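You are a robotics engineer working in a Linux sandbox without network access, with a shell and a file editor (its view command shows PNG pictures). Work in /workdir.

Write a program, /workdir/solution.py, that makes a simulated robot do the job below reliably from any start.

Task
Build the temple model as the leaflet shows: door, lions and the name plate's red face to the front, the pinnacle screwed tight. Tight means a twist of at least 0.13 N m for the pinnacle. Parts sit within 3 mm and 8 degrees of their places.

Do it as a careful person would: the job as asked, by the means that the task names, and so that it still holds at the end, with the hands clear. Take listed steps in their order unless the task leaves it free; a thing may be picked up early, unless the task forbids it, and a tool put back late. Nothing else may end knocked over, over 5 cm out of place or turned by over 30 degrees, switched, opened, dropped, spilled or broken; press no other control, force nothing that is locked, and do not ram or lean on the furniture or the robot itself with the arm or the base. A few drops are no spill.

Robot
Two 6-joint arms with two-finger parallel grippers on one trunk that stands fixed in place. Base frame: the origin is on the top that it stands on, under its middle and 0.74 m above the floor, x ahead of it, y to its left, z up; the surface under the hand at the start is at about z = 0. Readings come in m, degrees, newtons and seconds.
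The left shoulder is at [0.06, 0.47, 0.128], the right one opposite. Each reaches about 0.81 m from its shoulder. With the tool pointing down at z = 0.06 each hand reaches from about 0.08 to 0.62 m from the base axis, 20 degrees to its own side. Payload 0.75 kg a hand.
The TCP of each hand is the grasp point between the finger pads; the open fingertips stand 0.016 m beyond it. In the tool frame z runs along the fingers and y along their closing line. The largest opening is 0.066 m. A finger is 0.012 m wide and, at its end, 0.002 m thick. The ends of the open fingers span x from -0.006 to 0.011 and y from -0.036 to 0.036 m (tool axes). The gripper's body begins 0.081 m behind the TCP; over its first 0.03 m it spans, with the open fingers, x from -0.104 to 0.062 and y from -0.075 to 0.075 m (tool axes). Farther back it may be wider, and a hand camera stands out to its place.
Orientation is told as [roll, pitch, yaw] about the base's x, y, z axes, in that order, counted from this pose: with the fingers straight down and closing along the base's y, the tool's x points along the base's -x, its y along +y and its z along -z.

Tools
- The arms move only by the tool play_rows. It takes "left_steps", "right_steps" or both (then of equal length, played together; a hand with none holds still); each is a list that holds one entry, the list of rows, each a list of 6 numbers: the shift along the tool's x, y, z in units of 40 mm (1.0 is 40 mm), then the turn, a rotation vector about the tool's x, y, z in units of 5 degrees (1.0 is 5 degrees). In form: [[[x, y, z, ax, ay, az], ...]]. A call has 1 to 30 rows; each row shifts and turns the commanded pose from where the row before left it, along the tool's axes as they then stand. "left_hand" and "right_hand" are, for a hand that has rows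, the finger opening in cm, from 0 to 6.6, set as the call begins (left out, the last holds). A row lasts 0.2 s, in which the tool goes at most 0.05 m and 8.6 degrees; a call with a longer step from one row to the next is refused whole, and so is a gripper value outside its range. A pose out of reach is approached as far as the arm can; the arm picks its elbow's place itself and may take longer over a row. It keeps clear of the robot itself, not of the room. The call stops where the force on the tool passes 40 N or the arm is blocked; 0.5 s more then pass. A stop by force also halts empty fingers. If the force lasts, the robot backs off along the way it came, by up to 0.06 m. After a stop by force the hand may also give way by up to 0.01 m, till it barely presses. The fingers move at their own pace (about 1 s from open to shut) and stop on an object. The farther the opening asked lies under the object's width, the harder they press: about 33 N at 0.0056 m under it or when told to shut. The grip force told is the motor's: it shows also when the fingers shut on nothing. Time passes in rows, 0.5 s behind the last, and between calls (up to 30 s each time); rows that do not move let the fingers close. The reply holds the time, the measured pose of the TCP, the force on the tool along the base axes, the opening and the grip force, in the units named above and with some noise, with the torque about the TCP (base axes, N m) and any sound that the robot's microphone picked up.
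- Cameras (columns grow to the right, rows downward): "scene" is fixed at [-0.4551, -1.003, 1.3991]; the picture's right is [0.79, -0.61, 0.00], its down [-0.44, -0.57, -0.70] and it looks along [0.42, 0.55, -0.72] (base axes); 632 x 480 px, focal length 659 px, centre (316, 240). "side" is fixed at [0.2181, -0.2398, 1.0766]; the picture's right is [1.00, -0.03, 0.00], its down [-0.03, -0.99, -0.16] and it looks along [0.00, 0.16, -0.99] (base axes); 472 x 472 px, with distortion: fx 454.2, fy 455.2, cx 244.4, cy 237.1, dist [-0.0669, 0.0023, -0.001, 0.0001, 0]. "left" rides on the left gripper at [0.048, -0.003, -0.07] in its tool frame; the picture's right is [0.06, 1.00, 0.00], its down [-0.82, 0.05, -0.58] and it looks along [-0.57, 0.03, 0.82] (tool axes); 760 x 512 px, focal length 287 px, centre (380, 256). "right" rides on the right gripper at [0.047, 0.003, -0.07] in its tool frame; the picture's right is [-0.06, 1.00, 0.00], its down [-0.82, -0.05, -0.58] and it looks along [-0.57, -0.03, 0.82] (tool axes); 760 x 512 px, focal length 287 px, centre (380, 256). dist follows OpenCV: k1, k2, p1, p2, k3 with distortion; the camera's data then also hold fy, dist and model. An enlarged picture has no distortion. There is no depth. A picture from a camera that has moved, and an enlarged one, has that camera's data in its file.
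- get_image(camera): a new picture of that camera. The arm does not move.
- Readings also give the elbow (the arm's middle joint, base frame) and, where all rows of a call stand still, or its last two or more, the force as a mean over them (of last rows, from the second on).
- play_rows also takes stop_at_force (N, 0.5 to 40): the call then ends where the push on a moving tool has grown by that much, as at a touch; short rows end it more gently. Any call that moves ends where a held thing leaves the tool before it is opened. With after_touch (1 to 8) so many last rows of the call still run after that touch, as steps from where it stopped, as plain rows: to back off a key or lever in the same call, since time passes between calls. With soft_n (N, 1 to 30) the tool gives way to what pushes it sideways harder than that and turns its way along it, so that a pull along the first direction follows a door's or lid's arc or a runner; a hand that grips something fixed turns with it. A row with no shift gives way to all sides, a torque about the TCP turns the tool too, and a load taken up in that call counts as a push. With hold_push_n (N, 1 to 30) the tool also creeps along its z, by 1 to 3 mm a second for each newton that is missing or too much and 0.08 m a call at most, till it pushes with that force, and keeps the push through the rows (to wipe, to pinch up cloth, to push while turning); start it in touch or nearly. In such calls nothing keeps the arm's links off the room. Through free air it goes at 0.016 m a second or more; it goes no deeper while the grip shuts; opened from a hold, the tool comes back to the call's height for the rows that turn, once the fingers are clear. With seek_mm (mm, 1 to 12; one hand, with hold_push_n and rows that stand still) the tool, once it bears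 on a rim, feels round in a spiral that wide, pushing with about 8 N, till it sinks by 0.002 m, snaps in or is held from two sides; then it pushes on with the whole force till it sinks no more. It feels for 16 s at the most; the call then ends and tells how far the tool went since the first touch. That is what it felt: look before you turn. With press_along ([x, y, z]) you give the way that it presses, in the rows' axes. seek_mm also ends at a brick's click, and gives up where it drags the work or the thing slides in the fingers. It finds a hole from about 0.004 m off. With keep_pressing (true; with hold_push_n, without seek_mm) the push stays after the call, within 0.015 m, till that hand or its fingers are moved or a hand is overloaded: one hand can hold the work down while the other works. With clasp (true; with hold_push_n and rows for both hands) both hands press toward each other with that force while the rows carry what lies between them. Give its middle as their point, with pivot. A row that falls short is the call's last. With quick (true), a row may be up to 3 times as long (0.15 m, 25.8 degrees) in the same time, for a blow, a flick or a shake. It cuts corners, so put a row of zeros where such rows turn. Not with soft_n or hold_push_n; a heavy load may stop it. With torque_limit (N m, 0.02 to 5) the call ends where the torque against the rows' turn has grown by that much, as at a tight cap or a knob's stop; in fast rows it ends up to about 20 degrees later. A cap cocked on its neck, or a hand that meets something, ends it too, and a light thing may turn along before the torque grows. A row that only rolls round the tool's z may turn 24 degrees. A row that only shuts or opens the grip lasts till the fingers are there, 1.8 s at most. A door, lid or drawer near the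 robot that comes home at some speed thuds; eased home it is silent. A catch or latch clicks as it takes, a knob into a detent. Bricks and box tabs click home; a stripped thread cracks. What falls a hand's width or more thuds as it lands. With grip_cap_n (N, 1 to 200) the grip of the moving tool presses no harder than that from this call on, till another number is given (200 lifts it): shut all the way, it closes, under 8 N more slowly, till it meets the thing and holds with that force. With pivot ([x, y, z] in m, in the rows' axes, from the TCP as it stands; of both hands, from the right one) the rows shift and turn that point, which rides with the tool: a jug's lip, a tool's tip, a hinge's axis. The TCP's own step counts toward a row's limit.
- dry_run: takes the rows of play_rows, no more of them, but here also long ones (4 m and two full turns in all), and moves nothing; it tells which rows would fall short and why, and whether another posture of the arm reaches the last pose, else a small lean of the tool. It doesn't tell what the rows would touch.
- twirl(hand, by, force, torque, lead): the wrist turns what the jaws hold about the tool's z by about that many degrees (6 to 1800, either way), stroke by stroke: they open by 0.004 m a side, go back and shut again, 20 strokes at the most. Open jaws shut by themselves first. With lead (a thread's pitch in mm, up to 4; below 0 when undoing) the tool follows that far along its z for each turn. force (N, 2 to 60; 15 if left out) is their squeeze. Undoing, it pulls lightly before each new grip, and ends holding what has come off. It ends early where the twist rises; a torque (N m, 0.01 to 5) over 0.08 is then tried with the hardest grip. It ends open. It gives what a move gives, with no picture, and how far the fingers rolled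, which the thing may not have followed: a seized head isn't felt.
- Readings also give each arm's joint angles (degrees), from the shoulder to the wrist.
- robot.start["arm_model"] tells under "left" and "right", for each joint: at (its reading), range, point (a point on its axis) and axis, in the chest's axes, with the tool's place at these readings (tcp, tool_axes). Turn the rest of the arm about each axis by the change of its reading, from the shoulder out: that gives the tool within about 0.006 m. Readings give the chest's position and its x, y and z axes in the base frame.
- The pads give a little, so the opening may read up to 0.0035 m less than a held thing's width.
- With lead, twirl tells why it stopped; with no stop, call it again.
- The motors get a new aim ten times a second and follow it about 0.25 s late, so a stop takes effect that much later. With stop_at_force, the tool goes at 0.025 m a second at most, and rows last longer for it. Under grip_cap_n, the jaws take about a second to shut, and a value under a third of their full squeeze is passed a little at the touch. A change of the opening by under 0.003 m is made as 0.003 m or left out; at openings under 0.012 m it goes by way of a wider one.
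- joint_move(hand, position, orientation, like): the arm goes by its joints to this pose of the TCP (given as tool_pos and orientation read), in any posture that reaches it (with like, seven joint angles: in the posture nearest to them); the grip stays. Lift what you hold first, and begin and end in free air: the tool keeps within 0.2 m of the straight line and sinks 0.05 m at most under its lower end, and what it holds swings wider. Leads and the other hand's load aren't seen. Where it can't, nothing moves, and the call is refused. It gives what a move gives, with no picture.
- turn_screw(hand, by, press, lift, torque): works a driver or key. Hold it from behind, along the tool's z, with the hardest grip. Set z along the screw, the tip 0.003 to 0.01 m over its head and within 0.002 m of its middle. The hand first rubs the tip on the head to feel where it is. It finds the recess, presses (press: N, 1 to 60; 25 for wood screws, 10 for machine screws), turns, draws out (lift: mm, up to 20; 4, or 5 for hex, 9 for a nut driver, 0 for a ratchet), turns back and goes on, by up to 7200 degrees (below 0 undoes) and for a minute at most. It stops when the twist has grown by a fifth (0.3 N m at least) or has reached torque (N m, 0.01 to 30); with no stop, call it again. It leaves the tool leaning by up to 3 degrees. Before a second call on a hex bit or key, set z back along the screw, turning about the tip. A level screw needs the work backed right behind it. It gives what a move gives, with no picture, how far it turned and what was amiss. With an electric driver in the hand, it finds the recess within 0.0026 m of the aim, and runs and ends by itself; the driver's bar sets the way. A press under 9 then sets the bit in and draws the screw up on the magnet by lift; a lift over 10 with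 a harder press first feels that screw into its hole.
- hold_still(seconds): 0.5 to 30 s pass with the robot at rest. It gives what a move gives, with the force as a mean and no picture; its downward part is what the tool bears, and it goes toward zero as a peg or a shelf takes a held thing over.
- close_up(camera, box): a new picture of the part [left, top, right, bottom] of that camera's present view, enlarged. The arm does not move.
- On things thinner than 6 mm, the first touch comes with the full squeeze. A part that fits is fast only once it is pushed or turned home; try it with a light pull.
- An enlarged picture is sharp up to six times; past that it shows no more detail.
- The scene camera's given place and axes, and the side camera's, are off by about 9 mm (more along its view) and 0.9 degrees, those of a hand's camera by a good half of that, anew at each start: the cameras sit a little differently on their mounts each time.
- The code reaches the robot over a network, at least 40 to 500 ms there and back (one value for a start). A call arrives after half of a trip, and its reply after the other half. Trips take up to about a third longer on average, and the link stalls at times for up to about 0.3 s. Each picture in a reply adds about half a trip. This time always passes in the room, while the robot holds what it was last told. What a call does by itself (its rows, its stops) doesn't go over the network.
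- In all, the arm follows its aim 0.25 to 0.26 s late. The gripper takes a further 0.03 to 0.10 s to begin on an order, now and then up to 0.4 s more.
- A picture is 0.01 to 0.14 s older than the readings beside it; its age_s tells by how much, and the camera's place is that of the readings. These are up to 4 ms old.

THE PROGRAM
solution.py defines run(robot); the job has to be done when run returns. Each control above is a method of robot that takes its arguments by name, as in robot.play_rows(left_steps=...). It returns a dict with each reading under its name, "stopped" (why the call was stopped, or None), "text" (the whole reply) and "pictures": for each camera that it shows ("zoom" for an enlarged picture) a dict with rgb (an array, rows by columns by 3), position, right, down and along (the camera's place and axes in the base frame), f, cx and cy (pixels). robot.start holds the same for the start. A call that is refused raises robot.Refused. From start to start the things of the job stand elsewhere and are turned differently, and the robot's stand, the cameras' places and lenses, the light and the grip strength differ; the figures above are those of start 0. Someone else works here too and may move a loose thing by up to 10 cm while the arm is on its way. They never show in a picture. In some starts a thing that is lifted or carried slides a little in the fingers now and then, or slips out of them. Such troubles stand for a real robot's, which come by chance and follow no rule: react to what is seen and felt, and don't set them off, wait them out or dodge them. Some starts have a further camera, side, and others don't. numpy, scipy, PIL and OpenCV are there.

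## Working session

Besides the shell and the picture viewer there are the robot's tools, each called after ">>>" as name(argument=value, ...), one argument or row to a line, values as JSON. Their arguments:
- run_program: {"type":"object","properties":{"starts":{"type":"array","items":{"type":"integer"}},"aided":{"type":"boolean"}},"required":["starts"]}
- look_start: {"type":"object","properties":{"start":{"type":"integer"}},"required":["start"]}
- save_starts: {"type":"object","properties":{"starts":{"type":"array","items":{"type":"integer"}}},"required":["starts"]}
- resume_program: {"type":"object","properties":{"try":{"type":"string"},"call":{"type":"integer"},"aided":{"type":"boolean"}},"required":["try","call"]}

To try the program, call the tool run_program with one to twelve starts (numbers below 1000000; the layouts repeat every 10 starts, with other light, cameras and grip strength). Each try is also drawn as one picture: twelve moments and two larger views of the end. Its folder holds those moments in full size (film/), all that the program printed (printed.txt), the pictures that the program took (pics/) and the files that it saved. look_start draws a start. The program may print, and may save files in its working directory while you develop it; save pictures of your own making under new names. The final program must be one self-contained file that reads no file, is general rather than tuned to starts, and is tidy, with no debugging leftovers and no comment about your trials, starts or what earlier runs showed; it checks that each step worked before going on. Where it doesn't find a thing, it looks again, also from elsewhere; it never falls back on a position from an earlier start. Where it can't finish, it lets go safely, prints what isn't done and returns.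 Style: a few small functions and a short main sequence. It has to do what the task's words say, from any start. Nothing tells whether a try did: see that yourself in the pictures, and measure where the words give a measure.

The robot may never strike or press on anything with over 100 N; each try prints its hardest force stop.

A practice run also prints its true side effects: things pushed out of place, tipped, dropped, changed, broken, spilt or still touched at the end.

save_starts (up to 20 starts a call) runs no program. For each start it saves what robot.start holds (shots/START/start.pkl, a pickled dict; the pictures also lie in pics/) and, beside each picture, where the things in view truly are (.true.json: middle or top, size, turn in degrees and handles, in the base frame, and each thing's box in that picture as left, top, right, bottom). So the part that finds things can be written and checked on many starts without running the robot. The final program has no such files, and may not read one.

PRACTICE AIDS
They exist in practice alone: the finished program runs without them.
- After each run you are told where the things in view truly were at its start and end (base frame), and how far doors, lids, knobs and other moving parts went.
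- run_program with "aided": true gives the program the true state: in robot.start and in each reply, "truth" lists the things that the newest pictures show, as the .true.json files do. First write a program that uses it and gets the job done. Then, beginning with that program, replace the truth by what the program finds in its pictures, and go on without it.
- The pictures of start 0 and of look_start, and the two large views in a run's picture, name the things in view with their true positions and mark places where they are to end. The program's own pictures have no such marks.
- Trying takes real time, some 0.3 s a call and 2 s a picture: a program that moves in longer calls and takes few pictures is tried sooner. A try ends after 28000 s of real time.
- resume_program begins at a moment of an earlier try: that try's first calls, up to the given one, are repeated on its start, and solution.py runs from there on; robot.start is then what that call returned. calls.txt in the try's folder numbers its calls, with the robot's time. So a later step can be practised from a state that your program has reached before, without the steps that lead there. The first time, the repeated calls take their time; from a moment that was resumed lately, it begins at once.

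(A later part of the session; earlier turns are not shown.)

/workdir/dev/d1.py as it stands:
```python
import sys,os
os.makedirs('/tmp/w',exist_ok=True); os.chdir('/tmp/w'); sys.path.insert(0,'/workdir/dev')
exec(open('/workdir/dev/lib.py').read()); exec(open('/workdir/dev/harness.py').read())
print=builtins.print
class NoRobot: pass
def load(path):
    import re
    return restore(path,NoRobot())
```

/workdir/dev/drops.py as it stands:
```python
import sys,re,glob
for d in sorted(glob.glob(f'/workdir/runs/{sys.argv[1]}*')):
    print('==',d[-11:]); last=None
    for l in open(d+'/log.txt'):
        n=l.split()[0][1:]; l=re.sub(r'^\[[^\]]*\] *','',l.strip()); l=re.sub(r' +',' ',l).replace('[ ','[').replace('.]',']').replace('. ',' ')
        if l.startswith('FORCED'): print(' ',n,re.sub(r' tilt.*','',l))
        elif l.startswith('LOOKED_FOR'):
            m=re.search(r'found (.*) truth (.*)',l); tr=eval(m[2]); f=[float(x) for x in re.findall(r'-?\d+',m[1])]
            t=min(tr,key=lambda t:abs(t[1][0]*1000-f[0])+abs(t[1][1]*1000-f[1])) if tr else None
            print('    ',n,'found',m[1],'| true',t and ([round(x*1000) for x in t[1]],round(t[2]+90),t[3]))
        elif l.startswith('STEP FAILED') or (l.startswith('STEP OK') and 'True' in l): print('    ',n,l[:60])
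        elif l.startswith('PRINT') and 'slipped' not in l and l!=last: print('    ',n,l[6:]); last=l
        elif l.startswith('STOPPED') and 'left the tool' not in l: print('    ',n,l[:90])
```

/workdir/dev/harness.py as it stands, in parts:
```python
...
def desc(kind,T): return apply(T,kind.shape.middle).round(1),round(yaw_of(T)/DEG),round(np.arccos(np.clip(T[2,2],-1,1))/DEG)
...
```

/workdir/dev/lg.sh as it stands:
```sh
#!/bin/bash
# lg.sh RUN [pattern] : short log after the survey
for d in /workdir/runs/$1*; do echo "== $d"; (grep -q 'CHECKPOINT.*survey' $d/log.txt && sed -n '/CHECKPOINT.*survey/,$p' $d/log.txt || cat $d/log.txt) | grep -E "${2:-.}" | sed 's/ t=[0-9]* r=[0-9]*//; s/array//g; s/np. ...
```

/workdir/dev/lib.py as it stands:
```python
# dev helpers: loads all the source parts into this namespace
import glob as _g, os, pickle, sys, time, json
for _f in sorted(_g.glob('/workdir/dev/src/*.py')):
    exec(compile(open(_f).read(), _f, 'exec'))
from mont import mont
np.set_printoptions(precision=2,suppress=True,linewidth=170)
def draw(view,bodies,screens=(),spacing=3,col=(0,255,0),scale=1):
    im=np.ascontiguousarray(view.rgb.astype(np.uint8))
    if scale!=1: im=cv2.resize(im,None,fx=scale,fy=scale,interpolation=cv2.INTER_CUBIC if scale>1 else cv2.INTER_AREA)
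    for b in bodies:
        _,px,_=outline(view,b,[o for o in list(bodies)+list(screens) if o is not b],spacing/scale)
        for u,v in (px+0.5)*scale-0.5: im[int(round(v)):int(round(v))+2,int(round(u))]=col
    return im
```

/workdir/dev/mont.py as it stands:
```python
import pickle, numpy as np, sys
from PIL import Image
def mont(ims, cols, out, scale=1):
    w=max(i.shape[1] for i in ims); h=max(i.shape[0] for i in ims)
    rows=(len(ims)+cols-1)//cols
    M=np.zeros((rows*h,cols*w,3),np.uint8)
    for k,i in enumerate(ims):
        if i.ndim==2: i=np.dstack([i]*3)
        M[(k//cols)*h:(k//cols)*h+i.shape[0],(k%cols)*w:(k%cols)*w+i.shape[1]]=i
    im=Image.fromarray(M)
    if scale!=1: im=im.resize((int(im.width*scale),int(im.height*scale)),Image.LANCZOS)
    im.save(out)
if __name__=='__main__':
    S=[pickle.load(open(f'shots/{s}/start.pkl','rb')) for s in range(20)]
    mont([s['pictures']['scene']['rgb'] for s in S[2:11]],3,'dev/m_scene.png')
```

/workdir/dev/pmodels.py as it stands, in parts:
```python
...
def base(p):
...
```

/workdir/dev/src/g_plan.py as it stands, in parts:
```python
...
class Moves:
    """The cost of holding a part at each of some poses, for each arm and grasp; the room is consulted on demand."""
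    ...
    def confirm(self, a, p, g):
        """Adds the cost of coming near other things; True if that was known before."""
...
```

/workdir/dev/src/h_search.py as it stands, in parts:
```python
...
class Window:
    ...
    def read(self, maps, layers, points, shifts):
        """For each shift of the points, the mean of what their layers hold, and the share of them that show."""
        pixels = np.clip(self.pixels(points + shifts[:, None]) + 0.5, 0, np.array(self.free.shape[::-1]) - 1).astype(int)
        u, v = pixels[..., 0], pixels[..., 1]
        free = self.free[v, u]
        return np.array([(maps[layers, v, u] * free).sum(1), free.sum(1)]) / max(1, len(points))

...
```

```bash
cd /workdir/dev && sed -i "s/    n=l.split()\[0\]\[1:\];/    n=(l.split()+[''])[0][1:];/" drops.py && python drops.py 028 | sed -n '/start63/,$p'
```

```text
== 028_start63
     200 found [121 -61 0] 21 0 | true ([126, -61, 25], 21, 0)
  212 FORCED stair [262 -134 72] low 65
     235 found [249 -153 17] -16 0 | true ([254, -154, 43], -16, 0)
     259 STEP OK stair True 59
  336 FORCED stupa [257 -67 48] low 41
     370 found [254 -82 29] -123 86 | true ([280, -95, 31], 237, 86)
     370 the stupa can't be taken where it is
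     374 STEP FAILED stupa True 52 the stupa is not in its place
  388 FORCED stupa [286 36 149] low 143
     429 found [296 -34 11] 52 90 | true ([281, -19, 11], 143, 90)
     433 STEP FAILED stupa True 59 the stupa is not in its place
  526 FORCED ground storey [351 -151 92] low 85
     544 the ground storey has slid in the fingers
     576 STEP OK ground storey True 68
  586 FORCED large roof [284 -366 102] low 101
     609 found [277 -365 0] -178 0 | true ([282, -365, 15], 2, 0)
     633 STEP OK large roof True 57
  654 FORCED middle storey [289 -19 174] low 177
     690 found [372 10 21] 133 90 | true ([355, -11, 21], 43, 90)
     690 the middle storey can't be taken where it is
     695 STEP FAILED middle storey True 62 the middle storey is not i
== 028_start64
  108 FORCED lion [338 3 67] low 59
     142 found [316 6 11] 169 92 | true ([290, 10, 11], 169, 91)
     183 STEP OK lion True 86
  195 FORCED lion [305 6 17] low 17
     230 STEP OK lion True 47
  241 FORCED stupa [150 -169 105] low 102
     272 found [126 -198 11] 146 92 | true ([110, -217, 11], 144, 90)
     320 STEP OK stupa True 90
  331 FORCED stupa [336 91 72] low 67
     363 found [326 36 11] 156 90 | true ([315, 14, 11], 155, 90)
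     422 STEP OK stupa True 102
  437 FORCED name plate [212 -122 36] low 33
     461 found [178 -128 1] 2 91 | true ([192, -127, 2], 2, 90)
     475 the front of the name plate can't be made out
     507 STEP FAILED name plate True 85 the name plate is not in its 
  522 FORCED ground storey [155 3 23] low 23
     555 STEP OK ground storey True 48
     725 found [352 -343 0] 159 0 | true ([350, -344, 13], 69, 0)
     749 STEP OK small roof True 85
     803 found [195 -511 0] -62 0 | true ([191, -511, 20], -33, 0)
  816 FORCED pinnacle [365 -150 256] low 259
     833 the pinnacle has slid in the fingers
     888 the pinnacle is not where it was
     906 found [107 -258 14] 111 106 | true ([99, -239, 8], -75, 106)
     917 STOPPED play_rows stopped in row 6 (right hand): the force on the tool passed its limit at
     967 the pinnacle is still not in its place
     979 STOPPED play_rows stopped in row 5 (right hand): the force on the tool passed its limit at
     992 the pinnacle is not where it was
     1010 found [108 -315 14] 82 107 | true ([107, -294, 8], 37, 106)
     1020 STOPPED play_rows stopped in row 5 (right hand): the force on the tool passed its limit at
     1096 STEP FAILED pinnacle True 325 the pinnacle is not in its pla
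== 028_start65
  92 FORCED stair [286 -46 54] low 47
     122 found [233 -46 46] -26 140 | true ([224, -41, 28], -27, 140)
     122 the stair can't be taken where it is
     126 STEP FAILED stair True 48 the stair is not in its place
  135 FORCED lion [232 3 99] low 103
     172 found [191 9 10] 39 89 | true ([177, -7, 11], 38, 90)
     172 the lion can't be taken where it is
     176 STEP FAILED lion True 50 the lion is not in its place
  209 FORCED stupa [260 40 43] low 39
     263 the stupa has slid in the fingers
     292 STEP OK stupa True 95
  329 FORCED name plate [362 15 91] low 101
     409 found [393 151 1] -177 91 | true ([385, 147, 2], 182, 90)
     409 the name plate can't be taken where it is
     413 STEP FAILED name plate True 99 the name plate is not in its 
  436 FORCED ground storey [350 -15 85] low 85
     505 found [245 96 27] 125 90 | true ([286, 117, 27], 215, 90)
     544 STEP OK ground storey True 131
  556 FORCED large roof [358 -62 159] low 159
     585 found [365 -67 112] 91 69 | true ([371, -84, 118], -89, 69)
     624 STEP OK large roof True 80
     851 the top storey won't go into its place
  935 FORCED lotus ring [318 -102 267] low 260
     965 found [447 -100 -13] 114 86 | true ([301, -436, 12], 190, 90)
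     965 the lotus ring can't be taken where it is
     969 STEP FAILED lotus ring True 45 the lotus ring is not in its 
== 028_start66
  90 FORCED stair [297 -155 47] low 45
     114 found [269 -149 46] -13 140 | true ([255, -144, 28], -13, 140)
     114 the stair can't be taken where it is
     118 STEP FAILED stair True 41 the stair is not in its place
  167 FORCED lion [262 -190 22] low 21
     184 the lion has slid in the fingers
     210 STEP OK lion True 57
  219 FORCED stupa [399 -38 56] low 59
     254 found [409 29 11] -36 91 | true ([424, 52, 11], 235, 90)
     302 STEP OK stupa True 92
     386 the front of the name plate can't be made out
     397 the name plate can't be taken where it is
     402 STEP FAILED name plate False 56 the name plate is not in its
  591 FORCED middle roof [279 -425 61] low 61
     615 found [278 -425 0] 116 0 | true ([283, -424, 13], -63, 0)
     638 STEP OK middle roof True 58
== 028_start67
  109 FORCED lion [145 61 59] low 60
     148 found [120 65 11] -6 90 | true ([92, 69, 11], -5, 90)
     172 STEP OK lion True 74
  236 FORCED stupa [268 30 21] low 20
     243 the stupa has slid in the fingers
     272 STEP OK stupa True 48
  282 FORCED stupa [342 23 96] low 94
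     315 found [341 79 11] -80 90 | true ([363, 86, 11], 9, 90)
     380 STEP OK stupa True 108
  451 FORCED ground storey [532 130 162] low 130
     479 found [506 133 26] 127 90 | true ([527, 102, 27], 37, 90)
     486 the ground storey can't be taken where it is
     490 STEP FAILED ground storey True 57 the ground storey is not i
```

```bash
cd /workdir/dev && export OMP_NUM_THREADS=1 OPENBLAS_NUM_THREADS=1 && grep -H "CHECKPOINT.*failed" ../runs/028_*/log.txt | sed 's/.*runs.//; s/.log.txt.*CHECKPOINT//' | tr '\n' ';'; cat > cases.py <<'E'
CASES=[('028_start60',207,'stupa'),('028_start62',231,'lion'),('028_start62',469,'ground storey'),('028_start63',374,'stupa'),('028_start63',433,'stupa'),('028_start63',695,'middle storey'),('028_start65',126,'stair'),('028_start65',176,'lion'),('028_start65',413,'name plate'),('028_start66',118,'stair'),('028_start66',402,'name plate'),('028_start67',490,'ground storey')]
E
cat > why.py <<'E'
exec(open('/workdir/dev/d1.py').read()); exec(open('/workdir/dev/cases.py').read())
for d,n,name in CASES:
    S=load(f'/workdir/runs/{d}/ck_{n}.pkl')
    bs=[b for b in S.things if b.kind.name==name and not b.placed]; b=min(bs,key=lambda b:(b.upright,norm(b.middle-S.base.middle)))
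    h=Moves(S,b,[b.T],25); n0=np.isfinite(h.cost).sum()
    for i in np.argwhere(np.isfinite(h.cost)): h.confirm(*i)
    print(d,name,desc(b.kind,b.T),'reachable',n0,'clear',[(a,round(np.arccos(-h.grasps[g][2,2])/DEG)) for a,_,g in np.argwhere(np.isfinite(h.cost))][:14])
E
python why.py | sed 's/np.int64//g; s/array//g'
```

```text
028_start60 207 failed;028_start62 167 failed;028_start62 231 failed;028_start62 469 failed;028_start62 469 failed;028_start63 374 failed;028_start63 433 failed;028_start63 695 failed;028_start63 695 failed;028_start64 507 failed;028_start64 1096 failed;028_start64 1096 failed;028_start65 126 failed;028_start65 176 failed;028_start65 413 failed;028_start65 969 failed;028_start65 969 failed;028_start66 118 failed;028_start66 402 failed;028_start67 490 failed;028_start67 490 failed;028_start60 stupa (([523.8, 205. ,  24.8]), 18, 0) reachable 44 clear [((0), 0), ((0), 5), ((0), 10), ((0), 5), ((0), 10), ((0), 17), ((0), 25), ((0), 35), ((0), 44), ((0), 0), ((0), 5), ((0), 10), ((0), 17), ((0), 25)]
028_start62 lion (([255.8, 142. ,  25.2]), -30, 0) reachable 68 clear [((0), 0), ((0), 5), ((0), 10), ((0), 17), ((0), 25), ((0), 35), ((0), 44), ((0), 5), ((0), 10), ((0), 17), ((0), 25), ((0), 35), ((0), 44), ((0), 0)]
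028_start62 ground storey (([ 351.7, -152.7,   62.2]), -164, 164) reachable 0 clear []
028_start63 stupa (([500. , 243. ,  24.8]), 41, 0) reachable 50 clear [((0), 0), ((0), 5), ((0), 10), ((0), 17), ((0), 25), ((0), 35), ((0), 44), ((0), 5), ((0), 10), ((0), 17), ((0), 25), ((0), 35), ((0), 44), ((0), 52)]
028_start63 stupa (([275.9, -19.1,  11.1]), 52, 90) reachable 26 clear []
028_start63 middle storey (([350.5, -10.4,  21. ]), 133, 90) reachable 12 clear []
028_start65 stair (([219.1, -39. ,  27.5]), -26, 140) reachable 8 clear []
028_start65 lion (([322.2, 233. ,  25.2]), 147, 0) reachable 53 clear [((0), 5), ((0), 10), ((0), 17), ((0), 25), ((0), 0), ((0), 5), ((0), 10), ((0), 17), ((0), 25), ((0), 35), ((0), 5), ((0), 10), ((0), 17), ((0), 25)]
028_start65 name plate (([377.7, 150.1,   1.3]), -177, 91) reachable 0 clear []
028_start66 stair (([ 253.1, -145.6,   27.1]), -13, 140) reachable 8 clear []
028_start66 name plate (([260.1,  36.3,   1.8]), -180, 90) reachable 0 clear []
028_start67 ground storey (([530.3, 100. ,  26. ]), -143, 90) reachable 2 clear []
```

```bash
cd /workdir/dev && ./lg.sh 028_start64 "." 150 | awk -F'[][]' '$2>=810 && $2<=925' | grep -vE "  fit|^\[[0-9]*\] fit|settle True|LOAD" | head -60; ./lg.sh 028_start66 "." 170 | awk -F'[][]' '$2>=346 && $2<=402' | grep -vE "  fit|^\[[0-9]*\] fit|settle True" | head -40
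```

```text
[810] grip 0 -> 21.8 29.5
[813] go right 1 [ 368. -158. 276.]
[815] measure small_roof [-0.67 0.48 3.18 0.14 -0.45 -0.02]
[816] FORCED pinnacle [ 365. -150. 256.] low 259 tilt [-3. -1. -0.]
[819] grip 0 -> 15.2 30.3
[830] settle False 10 [-0.94 0.18 -2.65 -1.56 -1.06 0.22]
[831] enter [0.55 0.56 8. ] F [8.0, 2.8, 16.9]
[833] PRINT the pinnacle has slid in the fingers
[834] go right 1 [ 128. -119. 42.]
[838] grip 18.4 -> 18.3 0.1
[840] go right 1 [ 225. -110. 210.]
[841] measure base [ 0.34 -0.09 -0.7 -0.1 0.04 0.01]
[841] PLAN pinnacle [ 126. -127. 0.] ('right', 'lean', 5, 5, 'rock', 0, ([ 1., 0., 18.]), ([ 366., -149., 230.]), True)
[842] go right 1 [ 366. -149. 276.]
[843] measure small_roof [-0.42 9.81 -0.93 0.04 -1.85 -0.02]
[843] MOVED small roof [ 364.15 -140.85 195.27] 0.1740453802200663
[844] go right 1 [ 133. -128. 100.]
[845] measure pinnacle None
[846] go right 1 [ 137. -123. 119.]
[848] go right 1 [ 155. -187. 80.]
[849] hunt inspect pinnacle 2 0.96 [ 120.6 -136.3 9.7] -153 116
[849] INSPECT 240 pinnacle True m=0.48 [ 120.5 -136.5 9.8] -151 117 truth [('pinna', [0.119, -0.135, 0.01], 51.0, 117)]
[849] PLAN pinnacle [ 110. -151. 19.] ('right', 'lean', 10, 0, 'rock', 0, ([-11., 0., 8.]), ([ 168., -216., 15.]), False)
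[851] go right 2 [ 127. -130. 106.]
[852] measure pinnacle [ 0.3 0.09 1.23 0.55 -0.14 0.5 ]
[855] grip 0 -> 22.599999999999998 29.6
[858] go right 1 [ 157. -215. 47.]
[862] grip 33.6 -> 33.9 0.1
[863] PLAN pinnacle [ 163. -214. 19.] ('right', 'lean', 48, 42, 'rock', 0, ([-8., 0., 17.]), ([ 155., -219., 4.]), True)
[864] go right 1 [ 84. -213. 76.]
[865] measure pinnacle [-1.09 -0.78 -1.43 0.04 -2.66 0.15]
[871] grip 0 -> 22.599999999999998 30.0
[875] go right 2 [ 151. -220. 46.]
[879] grip 32.5 -> 32.4 0.0
[880] PLAN pinnacle [ 155. -216. 0.] ('right', 'lean', 5, 5, 'rock', 0, ([ 1., 0., 18.]), ([ 366., -149., 230.]), True)
[881] go right 1 [ 365. -153. 276.]
[882] measure small_roof [-1.45 3.14 7.97 -2.28 0.16 0. ]
[882] MOVED small roof [ 363.3 -137.14 194.86] 0.22189705006989105
[883] go right 1 [ 164. -217. 99.]
[884] measure pinnacle None
[885] go right 1 [ 171. -213. 128.]
[887] go right 1 [ 168. -182. 81.]
[888] hunt inspect pinnacle 2 0.54 [ 118.9 -231.4 15. ] -128 142
[888] INSPECT 257 pinnacle False m=0.00 [ 118.9 -231.4 15. ] -128 142 truth [('pinna', [0.099, -0.239, 0.008], -165.0, 106)]
[888] PRINT the pinnacle is not where it was
[889] go right 1 [ 236. -112. 193.]
[890] measure base [ 0.82 -0.17 -0.3 -0.14 0.01 0.06]
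[891] go right 1 [ 287. -351. 258.]
[894] go right 1 [ 242. -442. 240.]
[897] go right 1 [ 188. -373. 277.]
[900] go right 1 [ 226. -196. 234.]
[902] hunt look_for pinnacle 8 1.12 [ 100.5 -240.1 8.4] 95 105
[903] go right 1 [ 121. -198. 102.]
[905] go right 1 [ 31. -217. 87.]
[906] hunt inspect pinnacle 2 1.14 [ 100.8 -240.4 9.1] 5 106
[906] INSPECT 260 pinnacle True m=0.60 [ 100.8 -240.4 8.8] 6 106 truth [('pinna', [0.099, -0.239, 0.008], -165.0, 106)]
[906] LOOKED_FOR pinnacle [ 155. -216. 20.] found [ 107. -258. 14.] 111 106 truth [('pinna', [0.099, -0.239, 0.008], -165.0, 106)]
[906] PLAN pinnacle [ 107. -258. 14.] ('right', 'lean', 1, 0, 'rock', 0, ([-11., 0., 8.]), ([ 168., -203., 15.]), False)
[907] go right 1 [ 105. -250. 104.]
[908] measure pinnacle [-0.05 -0.13 0.31 -0.71 -0.15 -0.07]
[346] measure stupa [-0.33 -0.74 1.78 0.73 0.1 0.19]
[346] is_at True [-0.28 -1.06 1.78] [-0.73 -0.11] 
[346] SEAT stupa True [('littl', [0.264, -0.234, 0.037], -180.0, 0), ('littl', [0.264, -0.068, 0.037], -90.0, 0)]
[346] STEP OK stupa False 44
[346] CHECKPOINT 346 step 4 stupa
[346] front plate [0.43 0. ]
[346] PLAN plate [527. 41. 5.] ('left', 'lean', 25, 25, 'rock', 0, ([ 0., 7., 32.]), ([245., 36., 0.]), False)
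[347] go right 1 [ 298. -540. 260.]
[348] go left 2 [527. 72. 87.]
[349] measure name_plate [-0.14 0.85 -1.13 0.34 0.51 1.07]
[352] grip 0 -> 2.2 22.6
[353] LOAD plate [ 0.72 0.02 0. -0.02 0.69 0.59]
[355] go left 1 [246. 44. 57.]
[356] LOAD plate [ 0.13 -0. 0. -0.01 -0.06 0.38]
[359] grip 13.2 -> 13.100000000000001 0.0
[360] PLAN plate [246. 35. 0.] ('right', 'lean', 10, 10, 'rock', 0, ([ -0., -31., 33.]), ([ 226., -151., 9.]), True)
[361] go left 1 [300. 540. 258.]
[362] go right 2 [244. 13. 91.]
[363] measure name_plate [11.26 8.23 -0.71 1.69 -2.08 -0.12]
[363] MOVED plate [256.39 42.78 0. ] -0.014470824157694078
[366] grip 0 -> 0.0 18.5
[367] grip 16.8 -> 17.0 0.1
[369] go right 1 [216. 33. 82.]
[371] go right 1 [313. -5. 96.]
[372] hunt inspect plate 2 1.31 [259.3 35.2 1.2] 2 93
[372] INSPECT 114 plate True m=0.70 [260.1 36.3 1.8] 0 90 truth [('name ', [0.26, 0.037, 0.002], -89.0, 90)]
[372] front plate [0.12 0. ]
[373] go right 1 [325. -6. 106.]
[374] front plate [-0.02 0. ]
[375] go right 1 [311. -2. 71.]
[376] front plate [-0.08 0. ]
[377] go right 1 [ 300. -540. 263.]
[378] go left 2 [316. 105. 92.]
[379] front plate [-0.11 0. ]
[380] go left 1 [313. 92. 84.]
[381] front plate [-0.13 0. ]
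[382] go left 1 [298. 62. 66.]
[383] front plate [-0.14 0. ]
[384] go left 1 [299. 541. 259.]
[385] go right 2 [302. -37. 100.]
```

```bash
cd /workdir/dev && cat show.py pics.py | head -40; grep -E "INSPECT|hunt" ../runs/028_start62/log.txt | tail -8 | cut -c1-200; grep -E "INSPECT|hunt" ../runs/028_start65/log.txt | tail -8 | cut -c1-200;  ./lg.sh 028_start62 "." 170 | awk -F'[][]' '$2>=157 && $2<=168' | grep -vE "  fit|^\[[0-9]*\] fit|settle True" | head -40
```

```text
import sys,glob,cv2,numpy as np
sys.path.insert(0,'/workdir/dev')
from mont import mont
d=glob.glob(f'/workdir/runs/{sys.argv[1]}*')[0]; ims=[]
for n in sys.argv[2].split(','):
    for k in (range(int(n.split('-')[0]),int(n.split('-')[1])+1) if '-' in n else [int(n)]):
        for f in glob.glob(f'{d}/fit_{k:03d}_*'):
            im=cv2.imread(f)[...,::-1]; s=float(sys.argv[4]) if len(sys.argv)>4 else .7
            im=np.ascontiguousarray(cv2.resize(im,None,fx=s,fy=s,interpolation=cv2.INTER_AREA)); cv2.putText(im,str(k),(5,20),0,.7,(0,255,255),2); ims.append(im)
mont(ims,int(sys.argv[3]) if len(sys.argv)>3 else 3,'/workdir/dev/m.png')
import sys,glob,cv2,numpy as np
sys.path.insert(0,'/workdir/dev')
from mont import mont
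# pics.py RUN first last cols scale : montage of the program's own pictures (by index in time order)
d=glob.glob(f'/workdir/runs/{sys.argv[1]}*')[0]
fs=sorted(glob.glob(d+'/pics/*_zoom.png'),key=lambda f:int(f.split('/')[-1].split('_')[0]))
calls=[l.split() for l in open(d+'/calls.txt') if 'close_up' in l]
ims=[]
for f,c in zip(fs,calls):
    if int(sys.argv[2])<=int(c[0])<=int(sys.argv[3]):
        s=float(sys.argv[5]); im=np.ascontiguousarray(cv2.resize(cv2.imread(f)[...,::-1],None,fx=s,fy=s,interpolation=cv2.INTER_AREA))
        cv2.putText(im,c[0],(5,20),0,.7,(0,255,255),2); ims.append(im)
print(len(fs),len(calls),len(ims)); mont(ims,int(sys.argv[4]),'/workdir/dev/m.png')
[361 t=806 r=846]   hunt look_for name plate 10 1.29 [447.4   2.1  14.3] -163 3
[365 t=820 r=854]   hunt inspect name plate 2 1.35 [447.1   2.   13.6] 16 2
[365 t=820 r=856]  INSPECT 103 name plate True m=0.78 [446.7   1.8  14.5] 17 0 truth [('name ', [0.448, 0.003, 0.015], -73.0, 0)]
[422 t=915 r=930]   hunt inspect name plate 3 1.26 [ 225.9 -152.7   22.8] 0 4
[422 t=915 r=931]  INSPECT 112 name plate True m=0.83 [ 226.1 -150.8   23.3] 0 2 truth [('name ', [0.229, -0.15, 0.024], -90.0, 0)]
[457 t=983 r=981]   hunt look_for ground storey 8 1.03 [ 351.4 -152.8   62.9] -162 164
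[461 t=996 r=990]   hunt inspect ground storey 2 0.87 [ 351.4 -152.4   62.2] -161 164
[461 t=996 r=990]  INSPECT 121 ground storey True m=0.63 [ 351.7 -152.7   62.2] -164 164 truth [('groun', [0.343, -0.155, 0.101], -72.0, 16)]
[633 t=1192 r=1205]   hunt inspect middle storey 2 1.24 [413.9 153.7  29.4] 4 1
[633 t=1192 r=1205]  INSPECT 153 middle storey True m=0.73 [413.8 154.2  29.1] 5 0 truth [('middl', [0.422, 0.15, 0.03], 4.0, 0)]
[962 t=1717 r=1670]   hunt look_for lotus ring 12 0.96 [329.6 -70.9 126.6] -76 125
[962 t=1717 r=1682]   hunt inspect lotus ring 0 -0.40 [323.9 -58.   64.4] -80 42
[962 t=1717 r=1682]  INSPECT 236 lotus ring False m=0.00 [323.9 -58.   64.4] -80 42 truth [('lotus', [0.301, -0.436, 0.012], 100.0, 90)]
[962 t=1717 r=1685]   hunt look_for lotus ring 12 0.88 [441.5 -97.5   2.2] 66 81
[965 t=1749 r=1713]   hunt inspect lotus ring 1 0.82 [ 442.5 -100.   -12.1] 115 87
[965 t=1749 r=1714]  INSPECT 237 lotus ring True m=0.49 [ 442.7 -100.5  -12.4] 114 86 truth [('lotus', [0.301, -0.436, 0.012], 100.0, 90)]
[157] hunt inspect stair 2 1.26 [ 249.9 -186.5 31. ] -50 90
[157] INSPECT 52 stair True m=0.68 [ 249.9 -185.9 31.3] -53 90 truth [('stair', [0.252, -0.186, 0.031], 166.0, 90)]
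[157] LOOKED_FOR stair [ 298. -149. 48.] found [ 269. -171. 31.] -53 90 truth [('stair', [0.252, -0.186, 0.031], 166.0, 90)]
[157] PLAN stair [ 269. -171. 31.] ('right', 'lean', 0, 0, 'rock', 0, ([ 0., 11., 7.]), ([286., 41., 13.]), False)
[158] go right 1 [ 265. -175. 100.]
[159] measure stair [ 0.01 -0.26 0.11 1. -0.52 0.19]
[164] grip 0 -> 45.900000000000006 22.7
[165] LOAD stair [-0.21 -0.21 0.02 -0.13 -0.6 0.07]
[166] STOPPED play_rows stopped in row 6 (right hand): the held thing left the tool; the commanded pose is now the measured one
[167] PRINT the stair slipped out of the fingers
[167] STEP FAILED stair True 91 the stair is not in its place
[167] CHECKPOINT 167 failed
[168] grip 25 -> 25.1 0.0
[168] CHECKPOINT 168 step 0 stair
[168] PLAN lion [171. 42. 0.] ('right', 'lean', 0, 0, 'rock', 0, ([ 3., 0., 24.]), ([ 262., -111., 11.]), True)
```

```bash
cd /workdir/dev && python - <<'E'
import cv2,glob,numpy as np
from mont import mont
fs=sorted(glob.glob('../runs/028_start62/fit_121_*'))+sorted(glob.glob('../runs/028_start65/fit_237_*'))+sorted(glob.glob('../runs/028_start62/fit_052_*'))[:1]
mont([cv2.resize(cv2.imread(f)[...,::-1],None,fx=.62,fy=.62,interpolation=cv2.INTER_AREA) for f in fs],2,'m.png')
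E
```

```text
(no output)
```

View /workdir/dev/m.png

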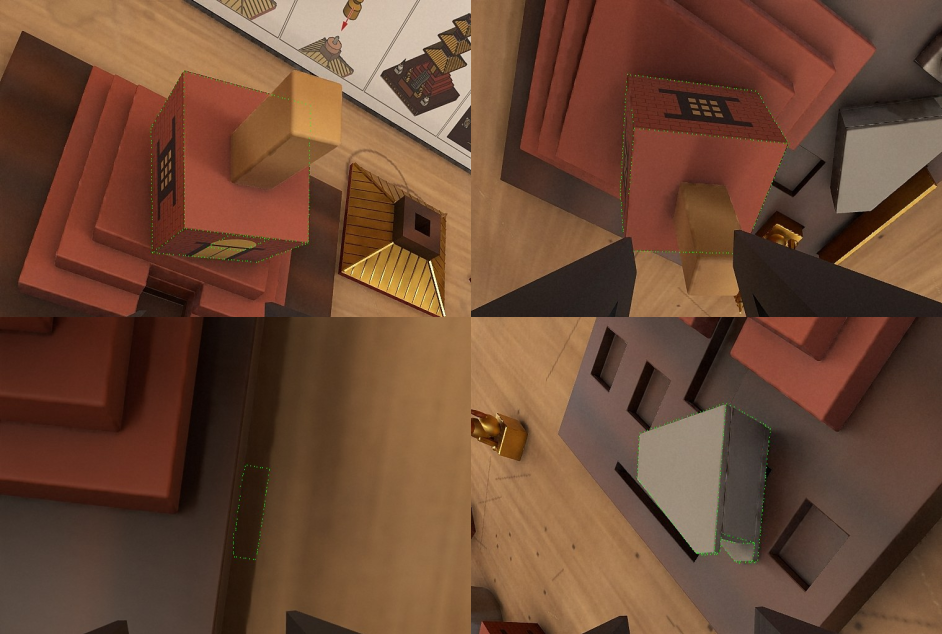

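```bash
cd /workdir/dev && python pics.py 028_start64 812 845 3 0.42; ./lg.sh 028_start64 "." 150 | awk -F'[][]' '$2>=812 && $2<=836' | grep -E "SLID|LOAD|fit" | head
```

```text
361 361 7
[814] fit 227 look_at_load pinnacle right m=0.67 s=0.63 [ 0.03 0.02 -0.79 0.08 0.05 -0. ]
[814] fit 228 look_at_load pinnacle right m=0.52 [-0.27 0.55 -1.86 2.02 1.13 0.31]
[814] LOAD pinnacle [ 0.03 0.02 -0.79 0.08 0.05 -0. ]
[815] fit 229 measure small_roof right m=0.87 [-0.67 0.48 3.18 0.14 -0.45 -0.02]
[833] fit 230 look_at_load pinnacle right m=0.38 s=0.60 [ 0.42 0.2 -0.18 -2.27 -2.01 -0.21]
[833] fit 231 look_at_load pinnacle right m=0.40 [ 0.39 -0.55 0.57 -1.51 -0.96 0.01]
[833] LOAD pinnacle [0. 0. 0. 0. 0. 0.]
[835] fit 232 look_at_load pinnacle right m=0.26 s=0.59 [-0.06 0.11 -0.26 -0.47 0.19 -0. ]
[835] fit 233 look_at_load pinnacle right m=0.32 [ 1.51 1.05 -0.97 3.69 -1.93 1.3 ]
[835] LOAD pinnacle [0. 0. 0. 0. 0. 0.]
```

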